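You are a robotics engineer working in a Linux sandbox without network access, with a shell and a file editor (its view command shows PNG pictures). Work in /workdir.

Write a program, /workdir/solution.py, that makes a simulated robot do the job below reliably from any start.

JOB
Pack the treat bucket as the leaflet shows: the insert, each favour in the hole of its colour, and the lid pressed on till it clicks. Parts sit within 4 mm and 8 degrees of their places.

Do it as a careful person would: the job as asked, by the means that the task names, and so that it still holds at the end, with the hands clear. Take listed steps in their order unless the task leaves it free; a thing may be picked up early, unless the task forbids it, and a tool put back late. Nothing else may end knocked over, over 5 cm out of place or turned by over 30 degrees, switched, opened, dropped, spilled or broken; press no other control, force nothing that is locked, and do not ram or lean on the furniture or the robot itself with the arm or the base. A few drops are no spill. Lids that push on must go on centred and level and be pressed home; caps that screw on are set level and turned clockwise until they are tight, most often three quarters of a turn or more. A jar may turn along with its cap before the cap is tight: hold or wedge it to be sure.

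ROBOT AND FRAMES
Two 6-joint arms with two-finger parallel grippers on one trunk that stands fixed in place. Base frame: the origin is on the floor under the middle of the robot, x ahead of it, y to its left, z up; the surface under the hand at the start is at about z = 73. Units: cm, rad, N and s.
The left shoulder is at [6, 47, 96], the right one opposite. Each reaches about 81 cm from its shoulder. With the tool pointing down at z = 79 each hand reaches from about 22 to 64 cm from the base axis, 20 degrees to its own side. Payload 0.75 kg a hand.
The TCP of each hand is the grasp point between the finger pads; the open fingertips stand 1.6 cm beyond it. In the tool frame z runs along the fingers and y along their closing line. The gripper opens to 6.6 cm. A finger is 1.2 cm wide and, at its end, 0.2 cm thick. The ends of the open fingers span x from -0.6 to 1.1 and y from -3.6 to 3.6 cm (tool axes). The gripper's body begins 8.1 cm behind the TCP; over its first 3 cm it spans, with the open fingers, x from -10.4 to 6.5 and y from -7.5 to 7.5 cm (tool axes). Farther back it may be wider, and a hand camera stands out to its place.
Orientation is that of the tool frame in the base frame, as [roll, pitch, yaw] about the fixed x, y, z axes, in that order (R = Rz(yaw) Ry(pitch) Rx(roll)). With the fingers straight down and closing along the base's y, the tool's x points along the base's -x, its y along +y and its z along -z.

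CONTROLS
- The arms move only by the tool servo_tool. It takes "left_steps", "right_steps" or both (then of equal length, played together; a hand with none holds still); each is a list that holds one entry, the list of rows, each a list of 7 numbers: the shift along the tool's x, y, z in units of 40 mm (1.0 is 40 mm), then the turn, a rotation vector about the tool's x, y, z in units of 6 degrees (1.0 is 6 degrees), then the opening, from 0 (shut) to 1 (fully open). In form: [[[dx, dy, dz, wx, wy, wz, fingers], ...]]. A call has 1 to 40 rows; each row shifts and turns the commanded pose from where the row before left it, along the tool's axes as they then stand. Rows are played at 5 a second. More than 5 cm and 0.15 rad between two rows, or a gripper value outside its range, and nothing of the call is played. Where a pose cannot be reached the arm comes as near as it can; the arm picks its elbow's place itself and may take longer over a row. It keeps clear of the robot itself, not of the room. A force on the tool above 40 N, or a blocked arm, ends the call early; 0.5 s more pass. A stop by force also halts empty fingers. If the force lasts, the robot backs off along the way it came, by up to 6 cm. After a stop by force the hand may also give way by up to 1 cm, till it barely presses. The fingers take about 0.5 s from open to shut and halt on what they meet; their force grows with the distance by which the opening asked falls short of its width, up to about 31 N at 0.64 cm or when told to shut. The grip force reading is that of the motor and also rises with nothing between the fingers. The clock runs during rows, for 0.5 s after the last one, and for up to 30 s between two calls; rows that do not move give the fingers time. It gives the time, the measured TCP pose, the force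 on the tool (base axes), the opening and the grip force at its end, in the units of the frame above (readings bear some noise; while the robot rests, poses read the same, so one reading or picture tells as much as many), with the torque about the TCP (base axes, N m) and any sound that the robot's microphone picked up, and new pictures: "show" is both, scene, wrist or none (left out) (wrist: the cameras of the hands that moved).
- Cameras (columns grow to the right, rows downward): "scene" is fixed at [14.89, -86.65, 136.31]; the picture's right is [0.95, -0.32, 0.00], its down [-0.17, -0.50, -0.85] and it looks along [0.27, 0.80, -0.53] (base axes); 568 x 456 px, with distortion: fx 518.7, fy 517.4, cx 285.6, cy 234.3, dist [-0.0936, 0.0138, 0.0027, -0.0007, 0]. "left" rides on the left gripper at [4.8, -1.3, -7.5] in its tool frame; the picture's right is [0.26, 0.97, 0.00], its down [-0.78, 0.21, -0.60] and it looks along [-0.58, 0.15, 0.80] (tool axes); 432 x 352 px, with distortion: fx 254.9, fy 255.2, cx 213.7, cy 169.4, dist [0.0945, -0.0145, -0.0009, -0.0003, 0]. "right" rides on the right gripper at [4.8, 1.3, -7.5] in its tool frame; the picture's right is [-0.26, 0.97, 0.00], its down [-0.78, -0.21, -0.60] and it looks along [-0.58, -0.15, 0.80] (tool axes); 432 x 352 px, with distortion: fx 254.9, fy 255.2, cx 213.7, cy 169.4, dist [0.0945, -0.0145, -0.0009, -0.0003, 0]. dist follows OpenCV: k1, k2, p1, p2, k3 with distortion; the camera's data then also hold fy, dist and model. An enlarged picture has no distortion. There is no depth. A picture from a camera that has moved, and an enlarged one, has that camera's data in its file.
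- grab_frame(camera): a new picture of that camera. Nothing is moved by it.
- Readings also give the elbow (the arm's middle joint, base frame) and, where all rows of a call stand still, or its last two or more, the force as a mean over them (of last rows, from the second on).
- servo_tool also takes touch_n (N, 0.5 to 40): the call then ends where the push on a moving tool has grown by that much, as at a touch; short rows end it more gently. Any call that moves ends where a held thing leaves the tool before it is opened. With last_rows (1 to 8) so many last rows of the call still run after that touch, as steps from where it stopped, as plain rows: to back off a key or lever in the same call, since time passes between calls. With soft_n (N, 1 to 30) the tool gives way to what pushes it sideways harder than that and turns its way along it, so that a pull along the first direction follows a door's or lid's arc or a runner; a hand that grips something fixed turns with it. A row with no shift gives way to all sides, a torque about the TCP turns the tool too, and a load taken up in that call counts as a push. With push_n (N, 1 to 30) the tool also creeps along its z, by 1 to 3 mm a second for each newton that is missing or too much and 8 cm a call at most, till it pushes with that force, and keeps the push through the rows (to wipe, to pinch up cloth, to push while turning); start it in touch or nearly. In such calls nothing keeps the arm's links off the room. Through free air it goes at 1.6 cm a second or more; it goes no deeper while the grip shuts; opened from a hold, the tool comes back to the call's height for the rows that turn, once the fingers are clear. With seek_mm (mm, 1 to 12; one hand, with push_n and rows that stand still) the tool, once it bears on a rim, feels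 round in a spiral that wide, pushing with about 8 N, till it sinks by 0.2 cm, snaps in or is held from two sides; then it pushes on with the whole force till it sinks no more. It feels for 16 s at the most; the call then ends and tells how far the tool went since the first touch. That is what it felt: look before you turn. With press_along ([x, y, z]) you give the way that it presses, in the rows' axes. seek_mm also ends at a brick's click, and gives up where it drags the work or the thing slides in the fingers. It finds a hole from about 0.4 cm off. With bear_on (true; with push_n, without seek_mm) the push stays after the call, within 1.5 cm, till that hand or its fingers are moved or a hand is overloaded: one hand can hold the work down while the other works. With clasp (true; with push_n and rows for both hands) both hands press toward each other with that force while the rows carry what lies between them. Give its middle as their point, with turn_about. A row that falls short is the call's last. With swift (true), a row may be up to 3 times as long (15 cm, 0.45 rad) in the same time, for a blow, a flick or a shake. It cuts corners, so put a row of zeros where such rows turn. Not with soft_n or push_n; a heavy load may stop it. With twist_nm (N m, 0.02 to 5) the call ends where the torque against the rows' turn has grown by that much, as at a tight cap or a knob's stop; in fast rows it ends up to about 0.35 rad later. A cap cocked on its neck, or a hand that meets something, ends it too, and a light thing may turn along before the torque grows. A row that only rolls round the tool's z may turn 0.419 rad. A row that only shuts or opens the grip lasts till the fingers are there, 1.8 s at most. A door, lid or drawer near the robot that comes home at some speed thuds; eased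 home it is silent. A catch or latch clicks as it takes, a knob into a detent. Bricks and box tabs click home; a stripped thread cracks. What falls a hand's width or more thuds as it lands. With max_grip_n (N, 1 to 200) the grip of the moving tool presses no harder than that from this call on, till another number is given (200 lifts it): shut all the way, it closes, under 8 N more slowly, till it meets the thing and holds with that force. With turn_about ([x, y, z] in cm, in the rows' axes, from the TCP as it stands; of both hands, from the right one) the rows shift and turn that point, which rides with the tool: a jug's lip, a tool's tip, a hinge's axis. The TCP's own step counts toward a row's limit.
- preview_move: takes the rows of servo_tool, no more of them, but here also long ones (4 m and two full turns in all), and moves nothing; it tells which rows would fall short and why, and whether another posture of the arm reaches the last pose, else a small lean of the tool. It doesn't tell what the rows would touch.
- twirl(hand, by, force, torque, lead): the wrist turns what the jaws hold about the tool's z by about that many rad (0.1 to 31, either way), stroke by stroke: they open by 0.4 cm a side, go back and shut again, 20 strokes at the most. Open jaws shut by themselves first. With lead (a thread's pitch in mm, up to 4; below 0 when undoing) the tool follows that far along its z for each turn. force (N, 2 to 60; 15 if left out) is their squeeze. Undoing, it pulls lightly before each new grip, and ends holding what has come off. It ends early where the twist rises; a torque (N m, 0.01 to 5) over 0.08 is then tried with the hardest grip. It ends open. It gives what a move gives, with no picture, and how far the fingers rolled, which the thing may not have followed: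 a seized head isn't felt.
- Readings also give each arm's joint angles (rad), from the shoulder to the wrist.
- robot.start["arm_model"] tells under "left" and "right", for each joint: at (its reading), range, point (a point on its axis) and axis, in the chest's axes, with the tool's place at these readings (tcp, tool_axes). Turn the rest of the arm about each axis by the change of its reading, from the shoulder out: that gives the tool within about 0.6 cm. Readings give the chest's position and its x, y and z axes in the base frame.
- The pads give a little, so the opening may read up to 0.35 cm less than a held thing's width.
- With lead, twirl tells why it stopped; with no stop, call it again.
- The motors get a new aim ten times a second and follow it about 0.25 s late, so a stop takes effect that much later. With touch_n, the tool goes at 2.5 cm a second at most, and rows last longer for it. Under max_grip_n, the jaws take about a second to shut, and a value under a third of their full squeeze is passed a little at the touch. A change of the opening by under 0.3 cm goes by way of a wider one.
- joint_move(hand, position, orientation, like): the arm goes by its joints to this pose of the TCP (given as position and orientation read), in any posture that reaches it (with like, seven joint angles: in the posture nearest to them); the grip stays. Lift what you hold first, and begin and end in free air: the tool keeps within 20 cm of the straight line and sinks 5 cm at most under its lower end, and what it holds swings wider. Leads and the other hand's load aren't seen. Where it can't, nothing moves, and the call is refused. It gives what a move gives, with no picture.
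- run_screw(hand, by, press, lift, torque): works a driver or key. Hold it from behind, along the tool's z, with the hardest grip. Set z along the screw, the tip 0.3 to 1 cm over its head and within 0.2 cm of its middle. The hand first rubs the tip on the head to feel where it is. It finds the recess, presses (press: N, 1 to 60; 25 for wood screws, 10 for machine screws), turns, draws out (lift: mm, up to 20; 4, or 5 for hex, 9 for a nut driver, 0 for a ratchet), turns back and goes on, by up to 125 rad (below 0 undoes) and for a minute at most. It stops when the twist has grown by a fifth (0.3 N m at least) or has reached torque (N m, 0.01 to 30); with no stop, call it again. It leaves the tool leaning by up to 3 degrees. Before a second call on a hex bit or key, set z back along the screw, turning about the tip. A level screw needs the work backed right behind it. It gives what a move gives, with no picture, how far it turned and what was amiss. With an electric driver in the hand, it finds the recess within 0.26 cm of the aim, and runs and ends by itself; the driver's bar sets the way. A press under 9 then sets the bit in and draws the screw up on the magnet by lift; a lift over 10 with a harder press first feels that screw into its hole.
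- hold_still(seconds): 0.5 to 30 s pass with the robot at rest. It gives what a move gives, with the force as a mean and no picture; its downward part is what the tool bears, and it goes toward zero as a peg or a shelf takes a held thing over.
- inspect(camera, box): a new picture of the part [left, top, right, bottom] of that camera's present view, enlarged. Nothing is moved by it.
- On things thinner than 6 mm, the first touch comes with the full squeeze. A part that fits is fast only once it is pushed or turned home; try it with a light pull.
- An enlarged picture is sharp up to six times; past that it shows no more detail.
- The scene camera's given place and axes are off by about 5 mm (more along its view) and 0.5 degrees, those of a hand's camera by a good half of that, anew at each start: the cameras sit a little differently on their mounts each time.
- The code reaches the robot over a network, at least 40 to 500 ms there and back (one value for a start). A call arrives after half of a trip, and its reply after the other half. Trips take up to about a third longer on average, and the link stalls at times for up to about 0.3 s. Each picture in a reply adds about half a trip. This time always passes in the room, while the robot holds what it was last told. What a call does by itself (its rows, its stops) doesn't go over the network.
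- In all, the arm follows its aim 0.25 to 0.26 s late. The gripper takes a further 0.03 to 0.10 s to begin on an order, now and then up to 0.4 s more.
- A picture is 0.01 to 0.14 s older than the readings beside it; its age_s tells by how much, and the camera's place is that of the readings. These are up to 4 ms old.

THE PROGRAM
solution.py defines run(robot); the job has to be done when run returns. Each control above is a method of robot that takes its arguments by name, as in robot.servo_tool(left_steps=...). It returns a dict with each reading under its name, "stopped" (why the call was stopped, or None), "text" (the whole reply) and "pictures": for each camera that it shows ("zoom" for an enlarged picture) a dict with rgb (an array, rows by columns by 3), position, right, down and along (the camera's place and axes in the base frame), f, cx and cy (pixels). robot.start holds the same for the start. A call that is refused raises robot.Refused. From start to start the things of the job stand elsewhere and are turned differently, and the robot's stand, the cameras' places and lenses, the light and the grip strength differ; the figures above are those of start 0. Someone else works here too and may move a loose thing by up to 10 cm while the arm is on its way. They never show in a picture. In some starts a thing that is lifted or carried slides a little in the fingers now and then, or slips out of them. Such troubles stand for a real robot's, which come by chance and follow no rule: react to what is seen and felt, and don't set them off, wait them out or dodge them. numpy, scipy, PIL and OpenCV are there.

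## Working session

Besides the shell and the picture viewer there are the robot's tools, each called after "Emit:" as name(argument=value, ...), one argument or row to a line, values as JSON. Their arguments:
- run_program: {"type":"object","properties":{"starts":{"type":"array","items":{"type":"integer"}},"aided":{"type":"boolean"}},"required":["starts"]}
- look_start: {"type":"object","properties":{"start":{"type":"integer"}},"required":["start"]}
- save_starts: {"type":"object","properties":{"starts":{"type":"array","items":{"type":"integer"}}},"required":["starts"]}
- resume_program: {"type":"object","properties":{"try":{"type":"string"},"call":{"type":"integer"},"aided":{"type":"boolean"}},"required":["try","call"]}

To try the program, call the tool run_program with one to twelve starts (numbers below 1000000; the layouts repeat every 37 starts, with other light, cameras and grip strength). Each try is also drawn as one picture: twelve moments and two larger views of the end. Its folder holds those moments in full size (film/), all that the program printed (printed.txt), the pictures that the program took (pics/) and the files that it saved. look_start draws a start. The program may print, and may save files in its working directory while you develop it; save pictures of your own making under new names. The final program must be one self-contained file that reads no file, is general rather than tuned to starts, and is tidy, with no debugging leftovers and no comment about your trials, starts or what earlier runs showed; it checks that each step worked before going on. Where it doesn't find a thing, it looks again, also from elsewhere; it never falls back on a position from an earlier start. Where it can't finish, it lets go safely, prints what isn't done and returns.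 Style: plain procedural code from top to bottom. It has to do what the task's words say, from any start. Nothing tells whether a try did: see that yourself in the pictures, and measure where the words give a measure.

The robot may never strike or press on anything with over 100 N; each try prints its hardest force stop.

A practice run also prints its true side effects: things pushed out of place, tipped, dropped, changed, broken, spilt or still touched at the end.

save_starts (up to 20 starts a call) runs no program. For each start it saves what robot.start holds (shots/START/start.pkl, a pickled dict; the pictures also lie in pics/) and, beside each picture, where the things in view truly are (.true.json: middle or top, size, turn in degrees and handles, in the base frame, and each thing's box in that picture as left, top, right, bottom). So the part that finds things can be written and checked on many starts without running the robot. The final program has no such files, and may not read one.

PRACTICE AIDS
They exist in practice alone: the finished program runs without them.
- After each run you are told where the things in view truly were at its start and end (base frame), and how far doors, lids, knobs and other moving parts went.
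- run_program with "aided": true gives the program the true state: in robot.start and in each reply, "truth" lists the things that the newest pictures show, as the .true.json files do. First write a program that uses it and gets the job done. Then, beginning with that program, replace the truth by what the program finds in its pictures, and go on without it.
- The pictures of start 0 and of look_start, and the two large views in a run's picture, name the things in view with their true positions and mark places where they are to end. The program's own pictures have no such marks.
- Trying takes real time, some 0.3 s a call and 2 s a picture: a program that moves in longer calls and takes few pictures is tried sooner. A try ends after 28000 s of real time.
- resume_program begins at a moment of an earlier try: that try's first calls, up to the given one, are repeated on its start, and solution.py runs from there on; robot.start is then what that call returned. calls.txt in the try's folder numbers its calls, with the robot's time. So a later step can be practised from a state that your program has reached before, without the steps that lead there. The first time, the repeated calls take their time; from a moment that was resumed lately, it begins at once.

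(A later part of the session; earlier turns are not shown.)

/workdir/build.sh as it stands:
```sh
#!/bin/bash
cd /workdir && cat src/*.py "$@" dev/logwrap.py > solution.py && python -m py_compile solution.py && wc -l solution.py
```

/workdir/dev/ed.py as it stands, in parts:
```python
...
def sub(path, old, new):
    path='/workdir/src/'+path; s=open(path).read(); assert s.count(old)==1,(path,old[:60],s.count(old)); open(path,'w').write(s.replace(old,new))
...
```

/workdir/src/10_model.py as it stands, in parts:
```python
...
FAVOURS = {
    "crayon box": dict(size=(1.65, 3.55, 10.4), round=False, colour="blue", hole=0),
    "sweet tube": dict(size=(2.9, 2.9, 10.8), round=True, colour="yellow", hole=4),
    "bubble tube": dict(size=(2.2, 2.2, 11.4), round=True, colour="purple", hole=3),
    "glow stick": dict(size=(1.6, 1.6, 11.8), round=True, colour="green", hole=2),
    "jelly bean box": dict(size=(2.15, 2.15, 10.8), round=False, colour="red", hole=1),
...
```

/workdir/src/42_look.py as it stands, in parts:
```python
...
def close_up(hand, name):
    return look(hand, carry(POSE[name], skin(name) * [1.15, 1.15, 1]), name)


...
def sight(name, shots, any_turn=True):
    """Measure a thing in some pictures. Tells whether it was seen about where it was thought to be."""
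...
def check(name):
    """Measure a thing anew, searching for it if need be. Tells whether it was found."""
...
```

```bash
cd /workdir; cat src/40_plan.py src/42_look.py
```

```text
# ---------------------------------------------------------------- keeping clear

def gap_to_part(points, size, is_round):
    """The distance from points to an upright part; below zero inside it."""
    x, y, z = np.moveaxis(points, -1, 0)
    beyond = np.stack(([np.hypot(x, y) - size[0] / 2] if is_round else [abs(x) - size[0] / 2, abs(y) - size[1] / 2])
                      + [abs(z - size[2] / 2) - size[2] / 2])
    return np.linalg.norm(np.maximum(beyond, 0), axis=0) + np.minimum(beyond.max(0), 0)


def gap_to_thing(points, name, pose, parts=slice(None)):
    points = carry(inv(pose), points)
    if name == "bucket":
        radius, z = np.hypot(points[..., 0], points[..., 1]), points[..., 2]
        wall = np.interp(z, [0, RIM_HEIGHT], [FLOOR_RADIUS, RIM_RADIUS - 0.15])
        return np.hypot(radius - wall, np.maximum(z - RIM_HEIGHT + 0.15, 0)) - 0.15
    return np.min([np.full(points.shape[:-1], 99.0)] + [gap_to_part(points, *part) for part in PARTS[name][parts]], 0)


def gap_to_room(points):
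    """The distance to the table, the board, the leaflet and the robot's stand. Until the board is found, anything
    may stand on the table."""
    x, z = points[..., 0], points[..., 2]
    stand = np.maximum(x - STAND[0], z - STAND[1])
    if "holder" not in POSE:
        return np.min([stand, z - BOARD_Z - 16, np.maximum(55 - x, z - BOARD_Z - 29)], 0)
    board = carry(inv(POSE["holder"] @ shift(*BOARD_FROM_HOLDER, -BOARD_SIZE[2])), points)
    leaflet = carry(inv(POSE["holder"] @ shift(*LEAFLET_FROM_HOLDER)), points)
    before = leaflet[..., 2] * np.sin(LEAFLET_LEAN) - (leaflet[..., 0] + LEAFLET_SIZE[0] / 2) * np.cos(LEAFLET_LEAN)
    return np.min([stand, board[..., 2], gap_to_part(board, BOARD_SIZE, False),
                   np.maximum(gap_to_part(leaflet, LEAFLET_SIZE, False), before) - 0.7], 0)


def gripper_gap(poses, opening, gripped=None):
    """How far the gripper stays from everything at each pose, the part that it grips aside."""
    z = np.linspace(FINGER[-1, 0], FINGER[0, 0], 10)
    x0, x1, y0, y1 = (np.interp(z, FINGER[::-1, 0], column) for column in FINGER[::-1, 1:].T)
    balls = np.vstack([BODY] + [np.c_[x, side * (opening / 2 + y), z, 0 * z]
                                for x in (x0, (x0 + x1) / 2, x1) for y in (y0, y1) for side in (1, -1)])
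    points = carry(poses, balls[:, :3])
    gaps = [gap_to_thing(points, name, pose, slice(-1 if name == gripped else None)) for name, pose in POSE.items()]
    return (np.min([gap_to_room(points), *gaps], 0) - balls[:, 3]).min(-1)


def thing_gap(name, poses):
    """How far a thing would stay from the other things at each pose."""
    points = carry(poses, skin(name))
    return np.min([gap_to_thing(points, other, pose) for other, pose in POSE.items() if other != name], (0, -1))


def path_gap(hand, path):
    arm, poses = ARM[hand], forward(hand, path)
    gaps = gripper_gap(poses, max(arm["opening"], arm["width"]))
    if arm["holds"]:
        load = poses @ arm["grasp"]
        gaps = np.min([gaps, thing_gap(arm["holds"], load), gap_to_room(carry(load, skin(arm["holds"]))).min(-1)], 0)
    return gaps


def rise(hand, pose, heights):
    """Joint angles that take the lowest point straight up from a pose, the tool leaning as its reach demands."""
    tip = carry(pose, lowest_point(hand)[None])[0]
    about = shift(*tip) @ turn("z", bearing(hand, pose[:3, 3] - WRIST_TO_TCP * pose[:3, 2]))
    leans = about @ turn("y", -np.arange(0, 0.9, 0.01)) @ inv(about) @ pose
    choices = shift(z=heights)[:, None] @ leans
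    reach = stretch(hand, choices)
    most = max(UPPER_ARM + FOREARM - 1.0, stretch(hand, pose) + 0.01)
    return inverse(hand, choices[np.arange(len(heights)), np.argmin(np.maximum(reach, most), 1)])


def route(hand, goal):
    """The lowest way up over all things, across and down to a pose that keeps well clear; a short way may be straight.
    Gives its joint angles, or None."""
    start, best = tool(hand), (-0.3, None)
    ends = carry(np.array([start, goal]), lowest_point(hand)[None])[:, 0]
    tips, short = ends[:, 2], np.linalg.norm(ends[0, :2] - ends[1, :2]) < 1.5
    for level in [-np.inf] * int(short) + list(np.arange(CLEAR_Z, BOARD_Z + 39, 2.5)):
        up, down = (rise(hand, pose, np.linspace(0, height, int(height / 1.2) + 2))
                    for pose, height in zip((start, goal), np.maximum(level - tips, 0)))
        n = int(np.max(abs(down[-1] - up[-1]) / [0.03, 0.03, 0.04, 0.07, 0.06, 0.09])) + 2
        path = np.vstack([up, np.linspace(up[-1], down[-1], n), down[::-1]])
        gaps = path_gap(hand, path)
        tips_on_way = carry(forward(hand, path), lowest_point(hand)[None])[:, 0]
        wanted = np.full(len(path), 2.0)
        for end in (0, -1):     # near its ends the way need only be as free as they are
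            aside = np.linalg.norm((tips_on_way - tips_on_way[end])[:, :2], axis=1) + 5 * abs(path - path[end])[:, 5]
            wanted = np.minimum(wanted, min(gaps[end] - 0.1, 0.15) + 0.5 * aside)
        spare = np.min(gaps - wanted) - 9 * (abs(path[:, 3:]).max() > 3.0)
        if spare >= 0:
            return path
        best = max(best, (spare, path), key=lambda choice: choice[0])
    return best[1]


def travel(hand, goal):
    """Take the tool to a pose, gently at both ends. Tells whether it got there."""
    if ARM[hand]["adrift"] and path_gap(hand, joints(hand)[None])[0] > 1:
        take_over(hand)
    path = route(hand, goal)
    if path is None:
        dbg('NO ROUTE', hand, goal[:3, 3])
        return False
    marks = carry(forward(hand, path), np.array([lowest_point(hand), [0, 0, -WRIST_TO_TCP], [15, 0, -10], [0, 15, -10]]))
    lengths = np.linalg.norm(np.diff(marks, axis=0), axis=-1).max(1) + 1e-9
    gone = np.r_[0, np.cumsum(lengths)]
    pace = np.clip(0.8 + 0.5 * np.minimum(gone, gone[-1] - gone), 0, 3.5)
    pace = np.minimum(pace, 1.0 + 0.8 * np.maximum(path_gap(hand, path), 0))
    rows = np.r_[0, np.cumsum(lengths / pace[1:])]
    times = np.linspace(0, rows[-1], int(rows[-1]) + 2)[1:]
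    return follow(hand, np.stack([np.interp(times, rows, column) for column in path.T], 1))[0]


def park(hand):
    """Draw a hand back to its own side, with its camera on the bucket."""
    place, turned = ARM[hand]["shoulder"] + [24, 3 * SIDE[hand], 12], pointing(0.1 * SIDE[hand])
    if "bucket" in POSE:
        x, y, z = POSE["bucket"][:3, 3] + [0, 0, RIM_HEIGHT - 4] - place
        turned = pointing(np.arctan2(y, x), np.clip(np.arctan2(np.hypot(x, y), -z) - 0.45, 0, 0.8))
    goal = shift(*place) @ turned
    return np.abs(inverse(hand, goal) - joints(hand)).max() < 0.15 or travel(hand, goal)


def other_hand(hand):
    return HANDS[hand == "left"]


# ---------------------------------------------------------------- looking round

def survey(hand, aside=0.0):
    """Pictures of a hand's half of the table from several places."""
    shots = []
    park(other_hand(hand))
    for radius, turned, lean in ((27, 0.2, -0.1), (42, 0.6, -0.05), (33, 1.05, -0.15)):
        yaw = SIDE[hand] * (turned + aside)
        goal = shift(*ARM[hand]["shoulder"]) @ turn("z", yaw) @ shift(radius, 0, 14) @ pointing(0, lean)
        if travel(hand, goal):
            shots.append(look(hand))
    return shots


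def views_of(hand, points, distances, count=1500):
    """Random poses in which a hand can stand and has all these points in its picture, clear of its fingers."""
    arm, middle, draw = ARM[hand], points.mean(0), WORK["dice"].uniform
    turns = (pointing(bearing(hand, middle) + draw(-0.6, 0.6, count), draw(-0.3, 0.8, count)) @ turn("z", draw(-1.8, 1.8, count)))
    rays = np.c_[draw(-0.15, 0.15, count), draw(-0.4, 0.0, count), np.ones(count)]
    ahead = carry(arm["mount"], rays / np.linalg.norm(rays, axis=1, keepdims=True) * draw(*distances, (count, 1)))
    poses = shift(*(middle - carry(turns, ahead[:, None])[:, 0]).T) @ turns
    poses = poses[(ease(hand, poses) > 1.5) & (inverse(hand, poses)[:, 4] > 0.3)]
    blank = dict(arm["lens"], hand=hand, width=arm["width"], maps={})
    poses = poses[sample(blank, "open", pixels(blank, carry(inv(poses @ arm["mount"]), points))).mean(1) > 0.95]
    return poses[gripper_gap(poses, FULL_OPENING) > 3]


def calibrate_on_insert(hand, sightings):
    """Add sightings of the insert from unlike poses. Tells whether there were enough, and they agree."""
    park(other_hand(hand))
    taken, misses, used = 0, 0, [joints(hand)]
    while taken < 7 and misses < 4:
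        poses = views_of(hand, carry(POSE["insert"], circle(6.8, DISC_HEIGHT, 12)), (24, 40))
        if not len(poses):
            break
        angles, pose = inverse(hand, poses), None
        best = np.argmax(np.linalg.norm((angles[:, None] - used) * [2, 1.5, 1, 1, 1, 0.7], axis=-1).min(1))
        used.append(angles[best])
        if travel(hand, poses[best]):
            shot = look(hand, carry(POSE["insert"], circle(8.0 if taken > 1 else 11.0, DISC_HEIGHT, 12)))
            pose = locate("insert", [shot])
        if pose is not None:
            pose, support, doubt = fit("insert", [shot], pose, [1, 1, 3, 0.1, 0.1, 0.1], 0.4)
            sighting = (hand, shot["q"], inv(eye(shot)) @ pose, doubt)
            if support > 0.5 and calibrate(sightings + [sighting]):
                sightings.append(sighting)
                balance_colours(shot, pose)
                taken += 1
                continue
        misses += 1
    return taken == 7


def symmetries(name):
    """The turns about its length that leave a thing looking the same."""
    size, is_round = PARTS[name][0]
    count = 24 if is_round else 4 if size[0] == size[1] else 2
    return turn("z", np.arange(count) * 2 * np.pi / count)


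def record(name, pose):
    """Note where a thing is now. What is packed in it has gone along."""
    packed = WORK["packed"]
    if name == "bucket" and np.linalg.norm((pose - POSE[name])[:2, 3]) > 1.5:
        for other in packed:
            POSE[other] = shift(*(pose - POSE[name])[:2, 3]) @ POSE[other]
    if name == "insert":
        for other in packed[1:]:
            POSE[other] = pose @ inv(POSE[name]) @ POSE[other]
    POSE[name] = pose


def close_up(hand, name):
    return look(hand, carry(POSE[name], skin(name) * [1.15, 1.15, 1]), name)


def top_is_missing(name, shot, pose):
    """Whether a picture shows another colour where a standing favour's top would be, as in its empty ring."""
    spots = pixels(shot, carry(inv(eye(shot)) @ pose, circle(0.4, PARTS[name][0][0][2], 6)))
    return stands(pose) and sample(shot, "open", spots) @ (sample(shot, FAVOURS[name]["colour"], spots) - 0.3) < 0


def sight(name, shots, any_turn=True):
    """Measure a thing in some pictures. Tells whether it was seen about where it was thought to be."""
    known, results = POSE[name], []
    for guess in variants(name, known) if any_turn else [known]:
        pose, support, _ = fit(name, shots, guess, leeway(name, guess, 1.0))
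        results.append((pose, support + 0.01 * (not results)))
        if stands(guess) and support > 0.85:
            break
    pose, support = max(results, key=lambda result: result[1])
    if not PARTS[name][0][1]:
        pose = max(pose @ symmetries(name), key=lambda alike: alike[:3, 0] @ known[:3, 0])
    dbg('sight', shots[0]['hand'], name, [s['id'] for s in shots], (pose - known)[:3, 3], np.degrees(steps_of(inv(known) @ pose)[3:]), np.array([r[1] for r in results])[:6])
    if support < 0.55 or (name in FAVOURS and top_is_missing(name, shots[-1], pose)):
        return False
    record(name, pose)
    return True


def view(hand, name, like, earlier):
    """Go where a thing shows well, near to some joint angles and away from the earlier pictures' places.
    Tells whether there was such a pose."""
    pose, size = POSE[name], PARTS[name][0][0]
    points = skin(name) if name in FAVOURS else np.vstack([edges[1] for edges in outline(name, np.array([0, 0, 60.0]))])[::4]
    poses = views_of(hand, carry(pose, points), (22, 38), 4000)
    poses = poses[carry(poses, lowest_point(hand)[None])[:, 0, 2] > CLEAR_Z]
    places = (poses @ ARM[hand]["mount"])[:, :3, 3]
    ways = carry(inv(pose), places) - points.mean(0)
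    ways /= np.linalg.norm(ways, axis=1, keepdims=True)
    costs = 0.3 * np.linalg.norm((inverse(hand, poses) - like) * [2, 1.5, 1, 1, 1, 0.4], axis=1)
    if name in FAVOURS:     # its label shows only from the side
        costs += ramp(np.hypot(ways[:, 0], ways[:, 1] * (size[0] == size[1])), 0.55, 0.1)
    if name in WORK["packed"]:     # it shows only from over the bucket
        costs += 2 * ramp(ways[:, 2], 0.97, 0.85)
    for shot in earlier:
        costs += ramp(np.linalg.norm(places - eye(shot)[:3, 3], axis=1), 16, 0)
    order = np.argsort(costs)[:100]
    shown = np.array([unhidden(name, carry(pose, points), places[i], POSE).mean() for i in order])
    return len(order) > 0 and travel(hand, poses[order[np.argmin(costs[order] - 2 * shown)]])


def examine(hand, name, like=None):
    """Measure a thing from above; one that lies, or does not show well, from several sides. Tells whether it was seen."""
    shots, seen = [], False
    park(other_hand(hand))
    for _ in range(3):
        if view(hand, name, joints(hand) if like is None else like, shots):
            shots.append(close_up(hand, name))
            seen = sight(name, shots[-1:] if stands(POSE[name]) else shots)
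            if seen and stands(POSE[name]):
                break
    return seen


def free_hand(place):
    """The empty hand that is nearest to a place."""
    return min(HANDS, key=lambda hand: (bool(ARM[hand]["holds"]), np.linalg.norm(ARM[hand]["shoulder"] - place)))


def look_about(place):
    """Pictures of the surroundings of a place, from three sides."""
    hand, shots = free_hand(place), []
    park(other_hand(hand))
    set_opening(hand, FULL_OPENING)
    poses = views_of(hand, circle(9, BOARD_Z + 4, 8) + place * [1, 1, 0], (34, 48), 4000)
    costs = np.linalg.norm(inverse(hand, poses) - joints(hand), axis=1)
    for _ in range(min(len(poses), 3)):
        pose = poses[np.argmin(costs)]
        costs += 5 * ramp(np.linalg.norm((poses - pose)[:, :3, 3], axis=1), 20, 0)
        if travel(hand, pose):
            shots.append(look(hand))
    return shots


def confirm(name, pose):
    """Take a closer look at a thing where it seems to be. Tells whether it is there."""
    POSE.setdefault(name, pose)
    record(name, pose)
    return examine(free_hand(pose[:3, 3]), name)


def find_on_table(name, shots, places):
    """Search pictures for a thing, and again if a closer look rules a place out. Tells whether it was found."""
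    for _ in range(2):
        pose = locate(name, shots, places)
        if pose is None:
            break
        if confirm(name, pose):
            return True
        places = places[apart(places, carry(pose, skin(name)).mean(0)) > 2]
    return False


def find_in_bucket(name):
    """Look for a favour that has fallen into the bucket, or the lid on top of it. Tells whether it was found."""
    if not WORK["packed"] or name not in ("lid", *FAVOURS):
        return False
    hand, shots = free_hand(POSE["bucket"][:3, 3]), []
    park(other_hand(hand))
    for _ in range(2):
        if view(hand, "insert", joints(hand), shots):
            shots.append(look(hand))
    across, heights, turns = np.arange(-6, 6.1, 0.6), [RIM_HEIGHT], [np.eye(4)]
    if name in FAVOURS:
        yaw, lean = mesh(np.arange(24) * np.pi / 12, np.arange(1, 7) * np.pi / 12)
        heights = BUCKET_FLOOR + DISC_HEIGHT + np.arange(0.2, 6, 1.1)
        turns = np.vstack([turns, turn("z", yaw) @ turn("y", lean)]) @ shift(z=-PARTS[name][0][0][2] / 2)
    places = POSE["bucket"][:3, 3] + np.transpose(mesh(across, across, heights))
    pose, support = best_fit(name, shots, search(name, shots, places, turns), [1, 1, 1, 0.15, 0.15, 0.3])
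    dbg('in bucket', name, [s['id'] for s in shots], None if pose is None else (pose[:3, 3], pose[:3, 2]), float(support))
    return support > 0.4 and confirm(name, pose)


def find_again(name, place):
    """Look for a thing that is no longer at a place: near there, in the bucket, then all over the table.
    Tells whether it was found."""
    places = table_places(15.0)
    if find_on_table(name, look_about(place), places[apart(places, place) < 22]) or find_in_bucket(name):
        return True
    for aside in (0.0, 0.2, -0.2):
        shots = [shot for hand in HANDS if not ARM[hand]["holds"] for shot in survey(hand, aside)]
        if find_on_table(name, shots, places):
            return True
    return False


def check(name):
    """Measure a thing anew, searching for it if need be. Tells whether it was found."""
    place = POSE[name][:3, 3]
    found = examine(free_hand(place), name) or find_again(name, place)
    if found and name == "bucket" and WORK["packed"]:
        examine(free_hand(place), "insert")
    return found


def edges_in_view(name, shot):
    """How many of a thing's edge points a picture ought to show."""
    return len(edge_planes(name, shot, eye(shot), POSE[name], 0.3)[2])


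def all_in_place(hand):
    """Check on the loose things with both cameras, and note where one has been moved to. Tells whether none was."""
    shots = [look(other_hand(hand), carry(POSE["bucket"], circle(RIM_RADIUS + 11, RIM_HEIGHT, 12))), look(hand)]
    for name, known in list(POSE.items()):
        if name == "holder" or name in WORK["packed"] or max(edges_in_view(name, shot) for shot in shots) <= 40:
            continue
        if max(fit(name, [shot], known, leeway(name, known), 1.0)[1] for shot in shots) < 0.35:
            places = table_places()
            pose = locate(name, shots, places[apart(places, known[:3, 3]) < 16], 0.55)
            if name == 'bucket' or pose is not None: dbg('watch', name, [s['id'] for s in shots], None if pose is None else (pose - known)[:3, 3])
            if pose is not None and stands(pose) == stands(known) and apart(pose[:3, 3], known[:3, 3]) > 1.5:
                dbg('MOVED', name, (pose - known)[:3, 3], [s['id'] for s in shots])
                record(name, pose)
                check(name)
                return False
    return True
```

```bash
cd /workdir; cat src/45_choose.py src/50_main.py; cat dev/logwrap.py
```

```text
# ---------------------------------------------------------------- choosing grips and places

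def grip_width(name, grips):
    size, is_round = PARTS[name][-1]
    return np.full(grips.shape[:-2], size[0]) if is_round else abs(grips[..., 0, 1]) * size[0] + abs(grips[..., 1, 1]) * size[1]


def grips_on(name):
    """The ways to grip a thing, as tool poses in its frame; how far each leans from its length, and each one's cost."""
    size, is_round = PARTS[name][-1]
    yaws = np.arange(24) * np.pi / 12 if is_round else np.arange(4) * np.pi / 2
    if stands(POSE[name]):
        yaw, lean, depth, back = mesh(yaws, np.radians(np.arange(-20, 66, 5)), [0.7] if name == "lid" else [1.3, 0.7], [0, 0.8])
        costs = 2.0 * (depth < depth.max()) + 3 * back
    else:
        depths = [2, 3.5, size[2] / 2, size[2] - 2]
        yaw, lean, depth, back = mesh(yaws, np.radians(np.arange(-135, 136, 15)), depths, [0, 0.4, 0.8, 1.1])
        costs = 0.5 * back + 0.1 * depth
    grips = shift(z=size[2] - depth) @ pointing(yaw, lean) @ shift(-0.25, 0, -back)
    heights = (POSE[name] @ grips)[:, 2, 1:3]
    usable = (abs(heights[:, 0]) < 0.2) & (heights[:, 1] < -0.4)
    return grips[usable], lean[usable], (costs + 3 * (1 + heights[:, 1]) * (not stands(POSE[name])))[usable]


def strain(hand, poses):
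    """The cost of holding the arm in each pose."""
    spare, q = ease(hand, poses), inverse(hand, poses)
    return np.where(spare > 0, 2 * ramp(spare, 2.5, 0) + 0.1 * abs(q[..., 5]) + 0.2 * abs(q[..., 3]), np.inf)


def crowding(name, poses, openings, brush=0.0):
    """The cost of having the gripper so near to other things, at each pose and on the way down to it. As a last resort
    it may brush them by brush cm."""
    gaps = np.zeros(len(poses))
    for opening in np.unique(openings.round(1)):
        alike = openings.round(1) == opening
        gaps[alike] = gripper_gap(shift(z=np.array([0, 2, 4.5]))[:, None] @ poses[alike], opening, name).min(0)
    return np.select([gaps > 0.02, gaps > 0.02 - brush], [4 * ramp(gaps, 1.2, 0) ** 2, 35 - 40 * gaps], np.inf)


def packing_shoulder():
    """The shoulder that is nearer to the bucket."""
    return min((arm["shoulder"] for arm in ARM.values()), key=lambda place: np.linalg.norm(place - POSE["bucket"][:3, 3]))


def final_places(name):
    """The poses, all equally right, in which a thing is packed; their costs; and the height from which it has to come
    straight down."""
    if name in FAVOURS:
        place = POSE["insert"] @ hole_of(name) @ shift(z=INSERT_FLOOR - DISC_HEIGHT)
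    else:
        place = shift(*POSE["bucket"][:2, 3], BOARD_Z + (BUCKET_FLOOR if name == "insert" else RIM_HEIGHT - LID_OVERLAP))
    places = place @ symmetries(name)
    costs = np.zeros(len(places))
    if name == "insert":    # the boxes can be gripped in few ways only, so their holes had better be near
        boxes = sum(places @ hole_of(other) for other, favour in FAVOURS.items() if not favour["round"]) / 2
        costs = 0.7 * np.maximum(np.linalg.norm((boxes[:, :3, 3] - packing_shoulder())[:, :2], axis=1) - 50, 0)
    return places, costs - costs.min(), 2.0 if name == "lid" else DISC_HEIGHT + 1


def resting_places(name, lying=None):
    """The like for free places on the board, upright or lying as in a pose, from which the hand that is nearer to the
    bucket can take a thing."""
    size, bucket = PARTS[name][0][0], POSE["bucket"][:3, 3]
    radius, room, posture = size[1] / 2, 1.0 if name == "insert" else 2.5, np.eye(4)
    if lying is not None:
        on_edge = abs(lying[2, 1]) > abs(lying[2, 0])
        radius, room = size[2] / 2, 5.0
        posture = shift(z=size[int(on_edge)] / 2) @ turn("y", np.pi / 2) @ shift(z=-radius) @ turn("z", on_edge * np.pi / 2)
        posture = max(posture @ symmetries(name), key=lambda alike: alike[2, :2] @ lying[2, :2])
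    x, y = mesh(*[np.arange(radius + 2 - side / 2, side / 2 - radius - 2, 1.5) for side in BOARD_SIZE[:2]])
    places = POSE["holder"] @ shift(*BOARD_FROM_HOLDER) @ shift(x, y)
    places = shift(places[:, 0, 3], places[:, 1, 3], BOARD_Z)
    reach, way = (np.linalg.norm((places[:, :3, 3] - place)[:, :2], axis=1) for place in (packing_shoulder(), bucket))
    gaps = np.minimum(thing_gap(name, places) + size[1] / 2 - radius, gap_to_room(carry(places, circle(radius, 8, 12))).min(-1))
    costs = 0.4 * np.maximum(reach - 54, 0) + 3 * ramp(gaps, room + 3.5, room) + 0.03 * way
    kept = np.flatnonzero((gaps > room) & (way > RIM_RADIUS) & (reach < 68))
    kept = kept[WORK["dice"].permutation(len(kept))[:150]]
    turns = turn("z", np.arange(24) * np.pi / 12) @ posture
    return (places[kept, None] @ turns).reshape(-1, 4, 4), np.repeat(costs[kept], 24), 1.0


def best_way(hand, name, grips, grip_costs, places, place_costs, height):
    """The cheapest pair of a grip and a place to put a thing with it, as (cost, grip, place)."""
    costs = np.stack([place_costs + cost + np.maximum(strain(hand, places @ grip), strain(hand, shift(z=height) @ places @ grip))
                      for grip, cost in zip(grips, grip_costs)], 1)
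    order, best = np.argsort(costs, None), (np.inf, None, None)
    for first in range(0, min(len(order), 6000), 300):
        i, j = np.unravel_index(order[first:first + 300], costs.shape)
        if costs[i[0], j[0]] >= best[0]:
            break
        full = costs[i, j] + crowding(name, places[i] @ grips[j], grip_width(name, grips[j]) + 0.8)
        k = np.argmin(full)
        best = min(best, (full[k], grips[j[k]], places[i[k]]), key=lambda way: way[0])
    return best


def choose(name, reluctance, failed):
    """How to move a thing next: (cost, hand, grip, place, whether that is its final place). reluctance is the cost of
    setting it down on the way; grips like the failed ones cost more."""
    grips, leans, grip_costs = grips_on(name)
    for grip in failed:
        grip_costs = grip_costs + 2.5 * ramp(np.linalg.norm(steps_of(inv(grip) @ grips)[:, 3:], axis=1), 0.6, 0)
    final_costs = (leans / 0.15) ** 2 + 99 * ((leans < -0.3) | (leans > 0.6))
    if name in FAVOURS:     # its foot hides behind its top at one end of the range, and leaves the picture at the other
        final_costs += 99 * (leans < -0.2) + 8 * (leans > 0.1)
    resting_costs = reluctance + 1.5 * abs(leans) + (leans < 0) + 99 * (grips[:, 2, 3] < 6.5) * (name in FAVOURS)
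    aims = [(True, final_places(name), final_costs), (False, resting_places(name), resting_costs)]
    if not stands(POSE[name]):
        aims.append((False, resting_places(name, POSE[name]), reluctance + 15.0))
    ways = [(np.inf, None, None, None, False)]
    for hand in HANDS:
        costs = grip_costs + strain(hand, POSE[name] @ grips)
        can = np.isfinite(costs)
        costs[can] += crowding(name, POSE[name] @ grips[can], grip_width(name, grips[can]) + 1.6, 0.3 * (not stands(POSE[name])))
        for final, places, extra in aims:
            kept = np.argsort(costs + extra)[:400 if final else 50]
            kept = kept[(costs + extra)[kept] < min(90, *(way[0] for way in ways))]
            if len(kept) and len(places[0]):
                cost, grip, place = best_way(hand, name, grips[kept], (costs + extra)[kept], *places)
                ways.append((cost, hand, grip, place, final))
    return min(ways, key=lambda way: way[0])


# ---------------------------------------------------------------- handling

def above(hand, pose, height):
    return forward(hand, rise(hand, pose, np.array([height]))[0])


def load(hand):
    """Where the thing in a hand is."""
    return tool(hand) @ ARM[hand]["grasp"]


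def holding(hand):
    """Whether the fingers still have their thing between them."""
    arm = ARM[hand]
    return abs(arm["width"] + 0.1 - grip_width(arm["holds"], inv(arm["grasp"]))) < 0.5


def shifted(before, after):
    """Whether two poses differ so much that a plan made for the one does not hold for the other."""
    return np.abs(steps_of(inv(before) @ after) / [1, 1, 1, 0.15, 0.15, 0.15]).max() > 1


def approach(hand, goal, height=np.inf):
    """Go high over a pose, see that nothing has been moved, and come down to a height over it.
    Tells whether all that went."""
    high = max(CLEAR_Z - carry(goal, lowest_point(hand)[None])[0, 2], 3.0)
    return (park(other_hand(hand)) and travel(hand, above(hand, goal, high)) and all_in_place(hand)
            and (height > high - 0.5 or travel(hand, above(hand, goal, height))))


def pick(hand, name, grip):
    """Grip a thing and lift it a little. Tells whether it was gripped."""
    arm, planned = ARM[hand], POSE[name]
    if not (approach(hand, planned @ grip, 4.5) and sight(name, [close_up(hand, name)], False)) or shifted(planned, POSE[name]):
        return False
    goal = POSE[name] @ grip
    settle(hand, above(hand, goal, 4.0), 0.3)
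    if not (glide(hand, goal, 0.7) and settle(hand, goal, 0.15)):
        dbg('approach failed', (tool(hand) - goal)[:3, 3])
        return False
    set_opening(hand, 0.0, 0.4)
    dbg('gripped', name, arm['width'], steps_of(inv(goal) @ tool(hand)))
    grasp = inv(tool(hand)) @ POSE.pop(name)
    grasp[1, 3] = inv(grip)[1, 3]
    arm.update(holds=name, grasp=grasp)
    WORK["clicked"] = False
    if not holding(hand):
        let_go(hand)
        return False
    glide(hand, above(hand, tool(hand), 2.5), 0.5, False)
    return True


def let_go(hand):
    """Ease off, open the fingers gently and draw them up, clear of the thing."""
    arm = ARM[hand]
    play(hand, [chain(hand, arm["q"] + lag(hand, 0, arm["q"]))])
    POSE[arm["holds"]], arm["holds"] = load(hand), None
    set_opening(hand, arm["width"] + 1.0, 0.4)
    glide(hand, above(hand, tool(hand), 5.0), 0.6)


def look_at_load(hand):
    return look(hand, carry(load(hand), skin(ARM[hand]["holds"])))


def measure_load(hand, shots):
    """Find how the held thing sits in the fingers, in which it may have slid or swung. Tells whether it showed."""
    arm, pads, known = ARM[hand], tool(hand), load(hand)
    name, pose, merit = arm["holds"], known, 0.0
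    spread = [0.3, 0.3, 0.3, 0.03, 0.03, 0.003 if PARTS[name][0][1] and name != "insert" else 0.1]
    searches = [(0.25, 0.94, np.arange(-1, 7) * 0.3, np.arange(-2, 3) * 0.025),
                (0.6, 0.8, np.arange(5) * 0.6, np.arange(-5, 6) * 0.1),
                (0.2, 0.94, np.arange(-1, 2) * 0.2, np.arange(-1, 2) * 0.02)]
    for reach, enough, slides, swings in searches:
        grasp = inv(pads) @ pose
        for slide, swing in sorted(itertools.product(slides, swings), key=lambda slip: abs(slip[0]) + 12 * abs(slip[1])):
            if merit > enough:
                break
            guess = shift(z=-slide) @ pads @ turn("y", swing) @ grasp
            riding = [dict(shot, q=arm["q"], held={name: guess}) for shot in shots]     # it rides with the camera
            found, support, _ = fit(name, riding, guess, spread, reach, 0.5)
            support -= 0.1 * min(np.linalg.norm((found - known)[:2, 3]), 1.5)
            if support > merit:
                pose, merit = found, support
    dbg('load', name, [s['id'] for s in shots], (pose - known)[:3, 3], np.degrees(steps_of(inv(known) @ pose)[3:]), float(merit))
    if merit > 0.6:
        arm["grasp"] = inv(pads) @ pose
    return merit > 0.6


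def follow_slip(hand, shots):
    """Allow for the held thing having slid down or plainly swung in the fingers; a single view tells no more."""
    before = load(hand)
    measure_load(hand, shots)
    if angle_between(before[:3, 2], load(hand)[:3, 2]) < 0.1:
        slide = (before - load(hand))[2, 3]
        ARM[hand]["grasp"] = inv(tool(hand)) @ shift(z=-slide * (slide > 0.3)) @ before


def off(hand, place):
    """How the held thing lies against a place: its shift in the base frame, and its turn."""
    return np.r_[(load(hand) - place)[:3, 3], steps_of(inv(place) @ load(hand))[3:]]


def hover(hand, place, height):
    """Bring the held thing to a height over a place, a centimetre at a time. Tells whether it followed."""
    goal, start = place @ inv(ARM[hand]["grasp"]), off(hand, place)[2]
    for level in np.linspace(start, height, int(max(start - height, 0)) + 2)[1:]:
        if not glide(hand, above(hand, goal, level), 0.7) or off(hand, place)[2] > level + 0.9:
            dbg('hover failed', float(level), off(hand, place)[:3])
            return False
    settle(hand, above(hand, goal, height), 0.2)
    return holding(hand)


def creep(hand, place, drop, steer=True):
    """Lower a held thing by drop cm and put right what it is off its place sideways. The wrist does that, as it has
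    the least friction. Tells whether the move ran."""
    change = inverse(hand, shift(z=-drop) @ tool(hand)) - joints(hand)
    if steer:
        trials = joints(hand) + change + np.vstack([np.zeros(6), 1e-4 * np.eye(6)[3:]])
        misses = steps_of(inv(place) @ forward(hand, trials) @ ARM[hand]["grasp"])[:, [0, 1, 5]]
        change[3:] -= np.clip(np.linalg.solve((misses[1:] - misses[0]).T / 1e-4, misses[0]), -0.02, 0.02)
    return inch(hand, change)


def lower(hand, place, depth, force, step, steer=True):
    """Creep straight down until the held thing is depth cm under a place, pushing by about force N at the most; a touch
    well above the place has to be firmer. Tells whether nothing was in its way."""
    slack, unhindered, free = 1.0, np.inf, True     # slack: how much farther to command without the thing following
    while off(hand, place)[2] > -depth:
        before = off(hand, place)[2]
        if not creep(hand, place, step, steer and free):
            return False
        gone, push = before - off(hand, place)[2], WORK["reply"][hand + "_wrist_force"][2]
        free = gone > 0.6 * step
        slack, unhindered = (0.85, min(unhindered, push)) if free else (slack - step + gone, unhindered)
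        dbg('  creep', off(hand, place)[:3], np.degrees(off(hand, place)[3:]), slack, np.array(WORK['reply'][hand + '_wrist_force']))
        if slack < 0 or push > unhindered + force + 3 * (before > 0.6) + 8 * free:
            return False
    return True


def centre(hand, place):
    """Bring the held thing right over a place."""
    for _ in range(6):
        if np.abs(off(hand, place)[[0, 1, 5]] / [0.06, 0.06, 0.012]).max() < 1 or not creep(hand, place, 0.03):
            break
        dbg('  align', off(hand, place)[:3], np.degrees(off(hand, place)[3:]))


def land(hand, place, steer=True):
    """Lower the held thing until it stands, which tells how far it has slid in the fingers. Tells whether that was at
    about the height of a place."""
    if hover(hand, place, 1.5):
        lower(hand, place, 2.5, 4, 0.25, steer)
    height = off(hand, place)[2]
    dbg('landed', off(hand, place)[:3], np.degrees(off(hand, place)[3:]))
    if not (holding(hand) and -2.5 < height < 2.0):
        return False
    ARM[hand]["grasp"] = inv(tool(hand)) @ shift(z=-height) @ load(hand)
    return True


def set_down(hand, place):
    """Put the held thing on the board. Tells whether it rests there."""
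    if not (approach(hand, place @ inv(ARM[hand]["grasp"]), 3.5) and holding(hand)):
        return False
    follow_slip(hand, [look_at_load(hand)])
    return land(hand, place, False)


def lower_insert(hand, place):
    """Lower the insert to the bucket's floor. Tells whether it got there."""
    return (approach(hand, place @ inv(ARM[hand]["grasp"])) and holding(hand)
            and measure_load(hand, [look(hand)]) and land(hand, place))


def aim(target, place, shots):
    """Measure the target of a held thing. Gives the place on the target as it now is, or None if the pictures ought
    to show the target and do not."""
    known = POSE[target]
    if sum(edges_in_view(target, shot) for shot in shots) < 40:
        dbg('aim: out of view', [s['id'] for s in shots])
        return place
    pose, support, doubt = fit(target, shots, known, leeway(target, known, 1.0), 0.8)
    dbg('aim', target, [s['id'] for s in shots], (pose - known)[:3, 3], np.degrees(steps_of(inv(known) @ pose)[3:]), float(support), doubt[:3])
    if support < 0.5:
        return None
    record(target, pose)
    return pose @ inv(known) @ place


def line_up(hand, mouth):
    """Measure the held favour and its hole, and bring it close over the hole's mouth. Gives the mouth's pose as it
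    was seen last, or None."""
    arm, planned = ARM[hand], ARM[hand]["grasp"]
    if not (approach(hand, mouth @ inv(planned)) and holding(hand)):
        return None
    shots, top = [], tool(hand) @ shift(1.5 * max(lowest_point(hand)[0], 0))
    for side in (2.5, -2.5):      # seen against its own ring, its foot would not show
        glide(hand, top @ shift(y=side))
        shots.append(look_at_load(hand))
    mouth = aim("insert", mouth, [look(hand)])
    if mouth is None or not measure_load(hand, shots) or shifted(planned, arm["grasp"]):
        return None
    if not travel(hand, above(hand, mouth @ inv(arm["grasp"]), 3.0)):
        return None
    shots = [look(hand)]
    follow_slip(hand, shots)
    mouth = aim("insert", mouth, shots)
    if mouth is None or not hover(hand, mouth, 0.9):
        return None
    return aim("insert", mouth, [look(hand), look(hand, carry(mouth, circle(3.0)))])


def slot_favour(hand, place):
    """Put the held favour into its hole; after three misses it is tried a little aside. Tells whether it got to the
    bottom."""
    mouth = place @ shift(z=DISC_HEIGHT - INSERT_FLOOR)
    for scatter in (0, 0, 0, 0.12):
        mouth = line_up(hand, mouth)
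        if mouth is None:
            break
        spot = shift(*WORK["dice"].choice(circle(scatter))) @ mouth
        centre(hand, spot)
        if lower(hand, spot, 0.7, 6, 0.15):
            return land(hand, spot @ shift(z=INSERT_FLOOR - DISC_HEIGHT))
        dbg('BLOCKED', scatter, off(hand, mouth)[:3], look(hand, carry(mouth, circle(3.0)))['id'])
    return False


def press_lid(hand, place):
    """Set the lid on the bucket and press it home. Tells whether it clicked."""
    arm = ARM[hand]
    goal = place @ inv(arm["grasp"])
    back = shift(*5.5 * goal[:2, 0])      # from there the fingers leave the rim in sight
    if not (approach(hand, above(hand, back @ goal, 6.0)) and holding(hand)):
        return False
    shots = [look(hand)]
    place = aim("bucket", place, shots)
    if place is None or not (measure_load(hand, shots) and glide(hand, above(hand, place @ inv(arm["grasp"]), 3.0))):
        return False
    follow_slip(hand, [look(hand)])
    if not hover(hand, place, 1.2):
        return False
    centre(hand, place)
    lower(hand, place, 0.6, 5, 0.15)
    for options in (dict(push_n=20), dict(push_n=26, seek_mm=6)):
        if holding(hand) and not WORK["clicked"]:
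            play(hand, [arm["command"]] * 8, press_along=(-tool(hand)[2, :3]).tolist(), **options)
            arm.update(command=read_pose(WORK["reply"], hand), adrift=True)
            dbg('press', options, off(hand, place)[:3], np.degrees(off(hand, place)[3:]), WORK['reply'].get('heard'))
    return WORK["clicked"]


def give_up(hand):
    """Lower the held thing straight down until it rests on something, and let go."""
    lower(hand, load(hand), load(hand)[2, 3] - BOARD_Z + 0.5, 4, 0.4, False)
    let_go(hand)


def put(hand, place, final):
    """Put the held thing at a place; if that fails, at its final place or on the board as things then are.
    A thing that has slipped out is taken to be under the hand."""
    arm = ARM[hand]
    name = arm["holds"]
    for attempt in range(9):
        if attempt:
            final = final and attempt < 6 and (attempt % 2 or check("bucket"))
            place = best_way(hand, name, inv(arm["grasp"])[None], [0], *(final_places if final else resting_places)(name))[2]
        method = dict(insert=lower_insert, lid=press_lid).get(name, slot_favour) if final else set_down
        if place is not None and method(hand, place):
            let_go(hand)
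            return
        dbg('PUT FAILED', ARM[hand]['width'])
        if not holding(hand):
            dbg('DROPPED', name, arm['width'], load(hand)[:3, 3])
            fallen = shift(*load(hand)[:2, 3], BOARD_Z)
            POSE[name], arm["holds"] = place if place is not None and apart(fallen[:3, 3], place[:3, 3]) < 3 else fallen, None
            return
    give_up(hand)


def is_packed(hand, name):
    """See where a thing is that a hand has just put down or lost. Tells whether that is where it belongs; the lid has
    to have clicked."""
    if name == "lid" and WORK["clicked"]:
        return True
    if not (sight(name, [close_up(hand, name)], False) or check(name)) or name == "lid":
        return False
    places, middle = final_places(name)[0], shift(z=PARTS[name][-1][0][2] / 2)
    misses = steps_of(inv(places @ middle) @ POSE[name] @ middle)
    miss = misses[np.argmin(np.linalg.norm(misses[:, 3:], axis=1))]
    dbg('at its place', name, miss[:3], np.degrees(miss[3:]))
    return np.linalg.norm(miss[:3]) < 0.8 and np.linalg.norm(miss[3:5]) < 0.12


def pack(name):
    """Take a thing to its place, by way of the board if need be. Tells whether it got there."""
    reluctance, failed = 5, []
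    for _ in range(10):
        cost, hand, grip, place, final = choose(name, reluctance, failed)
        dbg('CHOOSE', name, float(cost), hand, final, None if hand is None else (place[:3, 3], round(float(np.degrees(np.arctan2(-grip[2, 0], -grip[2, 2]))))))
        if hand is None:
            return False
        planned = POSE[name]
        set_opening(hand, float(grip_width(name, grip)) + 1.6)
        if not (examine(hand, name, inverse(hand, planned @ grip)) or find_again(name, planned[:3, 3])):
            return False
        if shifted(planned, POSE[name]):
            continue
        if not pick(hand, name, grip):
            failed.append(grip)
            continue
        put(hand, place, final)
        if is_packed(hand, name):
            return True
        reluctance += 5
    return False


def calibrate_arms():
    """Find the insert and calibrate both arms on it. Tells whether that worked."""
    for aside in (0.0, 0.2, -0.2, 0.0):
        shots, sightings = survey("right", aside) + survey("left", aside), []
        poses = (locate("insert", [shot]) for shot in shots[::-1])
        POSE["insert"] = next((pose for pose in poses if pose is not None), None)
        if POSE["insert"] is not None and all(calibrate_on_insert(hand, sightings) for hand in HANDS):
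            return True
        del POSE["insert"]
    return False


def find_things():
    """Tells whether all things were found."""
    shots = survey("right") + survey("left")
    for name in ["holder", "bucket", "lid", *FAVOURS]:
        pose = locate(name, shots, table_places())
        if pose is not None:
            POSE[name] = pose
        elif not find_again(name, POSE["insert"][:3, 3]):
            return False
    return all(check(name) for name in [*FAVOURS, "lid", "bucket"])


def pack_all():
    """Pack in the leaflet's order. A favour that cannot be packed yet is tried again after the others, unless it lies
    in the bucket, in their way."""
    for names in (["insert"], list(FAVOURS), ["lid"]):
        for name in names * 2:
            if name in WORK["packed"]:
                continue
            if pack(name):
                WORK["packed"].append(name)
            elif apart(POSE[name][:3, 3], POSE["bucket"][:3, 3]) < RIM_RADIUS and not stands(POSE[name]):
                return
        if not set(names) <= set(WORK["packed"]):
            return


def run(robot):
    """Do the job, leave the hands clear, and tell what is not done."""
    set_up(robot)
    try:
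        if calibrate_arms() and find_things():
            pack_all()
    except robot.Refused as refusal:
        print("A call was refused:", refusal)
    with contextlib.suppress(robot.Refused):
        for hand in HANDS:
            if ARM[hand]["holds"]:
                give_up(hand)
            park(hand)
    missing = [name for name in ["insert", *FAVOURS, "lid"] if name not in WORK["packed"]]
    if missing:
        print("Not packed:", ", ".join(missing))


# ======== development only ========
import pickle as _pk, time as _tm, traceback as _tb
_LOG = dict(shots=[], events=[], calls=[])
_OUT = []
def dbg(*a):
    np.set_printoptions(precision=2, suppress=True, linewidth=220)
    _OUT.append('[%d %.0fs] ' % (len(_LOG['calls']), _LOG.get('t', 0)) + ' '.join(('%.2f' % x if isinstance(x, float) else str(x)) for x in a))
class _Robot:
    def __init__(s, r): s._r = r; s.start = r.start; s.Refused = r.Refused
    def __getattr__(s, n):
        f = getattr(s._r, n)
        def g(**k):
            r = f(**k)
            _LOG['t'] = r.get('time', _LOG.get('t', 0))
            _LOG['calls'].append((n, k, {a: b for a, b in r.items() if a not in ('pictures',)}))
            if r.get('truth'): _LOG['truth'] = {t['name']: t for t in r['truth']}
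            if r.get('stopped'): dbg('STOPPED', r['stopped'])
            for key in r:
                if 'out of reach' in key: dbg('REACH', key[:5], r[key])
                if 'sound' in key or 'hear' in key: dbg('SOUND', key, r[key])
            return r
        return g
_look = look
def look(*a, **k):
    s = _look(*a, **k)
    _LOG['shots'].append(dict({a: b for a, b in s.items() if a != 'maps'}, eye=eye(s), call=len(_LOG['calls']), truth=_LOG.get('truth'),
        pose={a: b.copy() for a, b in POSE.items()}, holds=ARM[s['hand']]['holds'], grasp=ARM[s['hand']]['grasp']))
    s['id'] = len(_LOG['shots']) - 1
    return s
_run = run
def run(robot):
    try:
        _run(_Robot(robot))
    except Exception:
        dbg(_tb.format_exc()); print(_tb.format_exc()[-600:])
    finally:
        open('dbg.txt', 'w').write('\n'.join(_OUT) + '\n')
        _LOG['arm'] = ARM; _LOG['start'] = {k: v for k, v in robot.start.items()}; _LOG['work'] = {k: v for k, v in WORK.items() if k != 'robot'}
        _pk.dump(_LOG, open('log.pkl', 'wb'))
```

```bash
cd /workdir; cp -r src old/src_021; cd dev; cat ed.py; cat an.sh; python - <<'E'
from ed import *
sub('42_look.py','''def sight(name, shots, any_turn=True):
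    """Measure a thing in some pictures. Tells whether it was seen about where it was thought to be."""''','''def sight(name, shots, any_turn=True, least=0.55):
    """Measure a thing in some pictures. Tells whether it was seen about where it was thought to be, with no less
    support than least."""''')
sub('42_look.py','if support < 0.55 or (name in FAVOURS','if support < least or (name in FAVOURS')
sub('50_main.py','sight(name, [close_up(hand, name)], False) or check(name)) or name == "lid"','sight(name, [close_up(hand, name)], False, 0.7) or check(name)) or name == "lid"')
sub('50_main.py','''            return True
        reluctance += 5
''','''            return True
        if final:     # what went amiss may have pushed the bucket
            check("bucket")
        reluctance += 5
''')
E
cd ..; git diff --no-index --stat old/src_021 src | tail -4; ./build.sh
```

```text
import re
def sub(path, old, new):
    path='/workdir/src/'+path; s=open(path).read(); assert s.count(old)==1,(path,old[:60],s.count(old)); open(path,'w').write(s.replace(old,new))
def func(path,name,new):
    path='/workdir/src/'+path; s=open(path).read(); m=re.search(r'^def %s\(.*?(?=^\n\n\S|\Z)'%name,s,re.S|re.M); assert m,name
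    open(path,'w').write(s[:m.start()]+new.strip('\n')+'\n'+s[m.end():] if new else s[:m.start()]+s[m.end()+2:])
#!/bin/bash
# an.sh RUNPREFIX : the irregular events of each try
for d in /workdir/runs/$1_start*; do echo "== $(basename $d) $(grep -c CHOOSE $d/dbg.txt) chooses, $(tail -1 $d/dbg.txt | cut -d']' -f1)] $(cat $d/printed.txt | head -2)"
grep "BLOCKED\|FAILED\|MOVED\|DROPPED\|${2:-press}\|failed\|STOPPED\|REACH\|NO ROUTE\|out of view\|Error\|inf \|thud" $d/dbg.txt | sed 's/array(//; s/  */ /g; s/\[ /[/g' | cut -c1-120 | head -${3:-14}; done
1624 solution.pybash: git: command not found
```

```bash
cd /workdir/dev; python - <<'E'
from ed import *
sub('50_main.py','''        if final:     # what went amiss may have pushed the bucket
            check("bucket")
''','''        if name == "insert" and not check("bucket"):     # it is heavy enough to have pushed the bucket
            return False
''')
E
cd ..; ./build.sh; grep -n "drop.py\|_DROP" solution.py | head
```

```text
1624 solution.py
```

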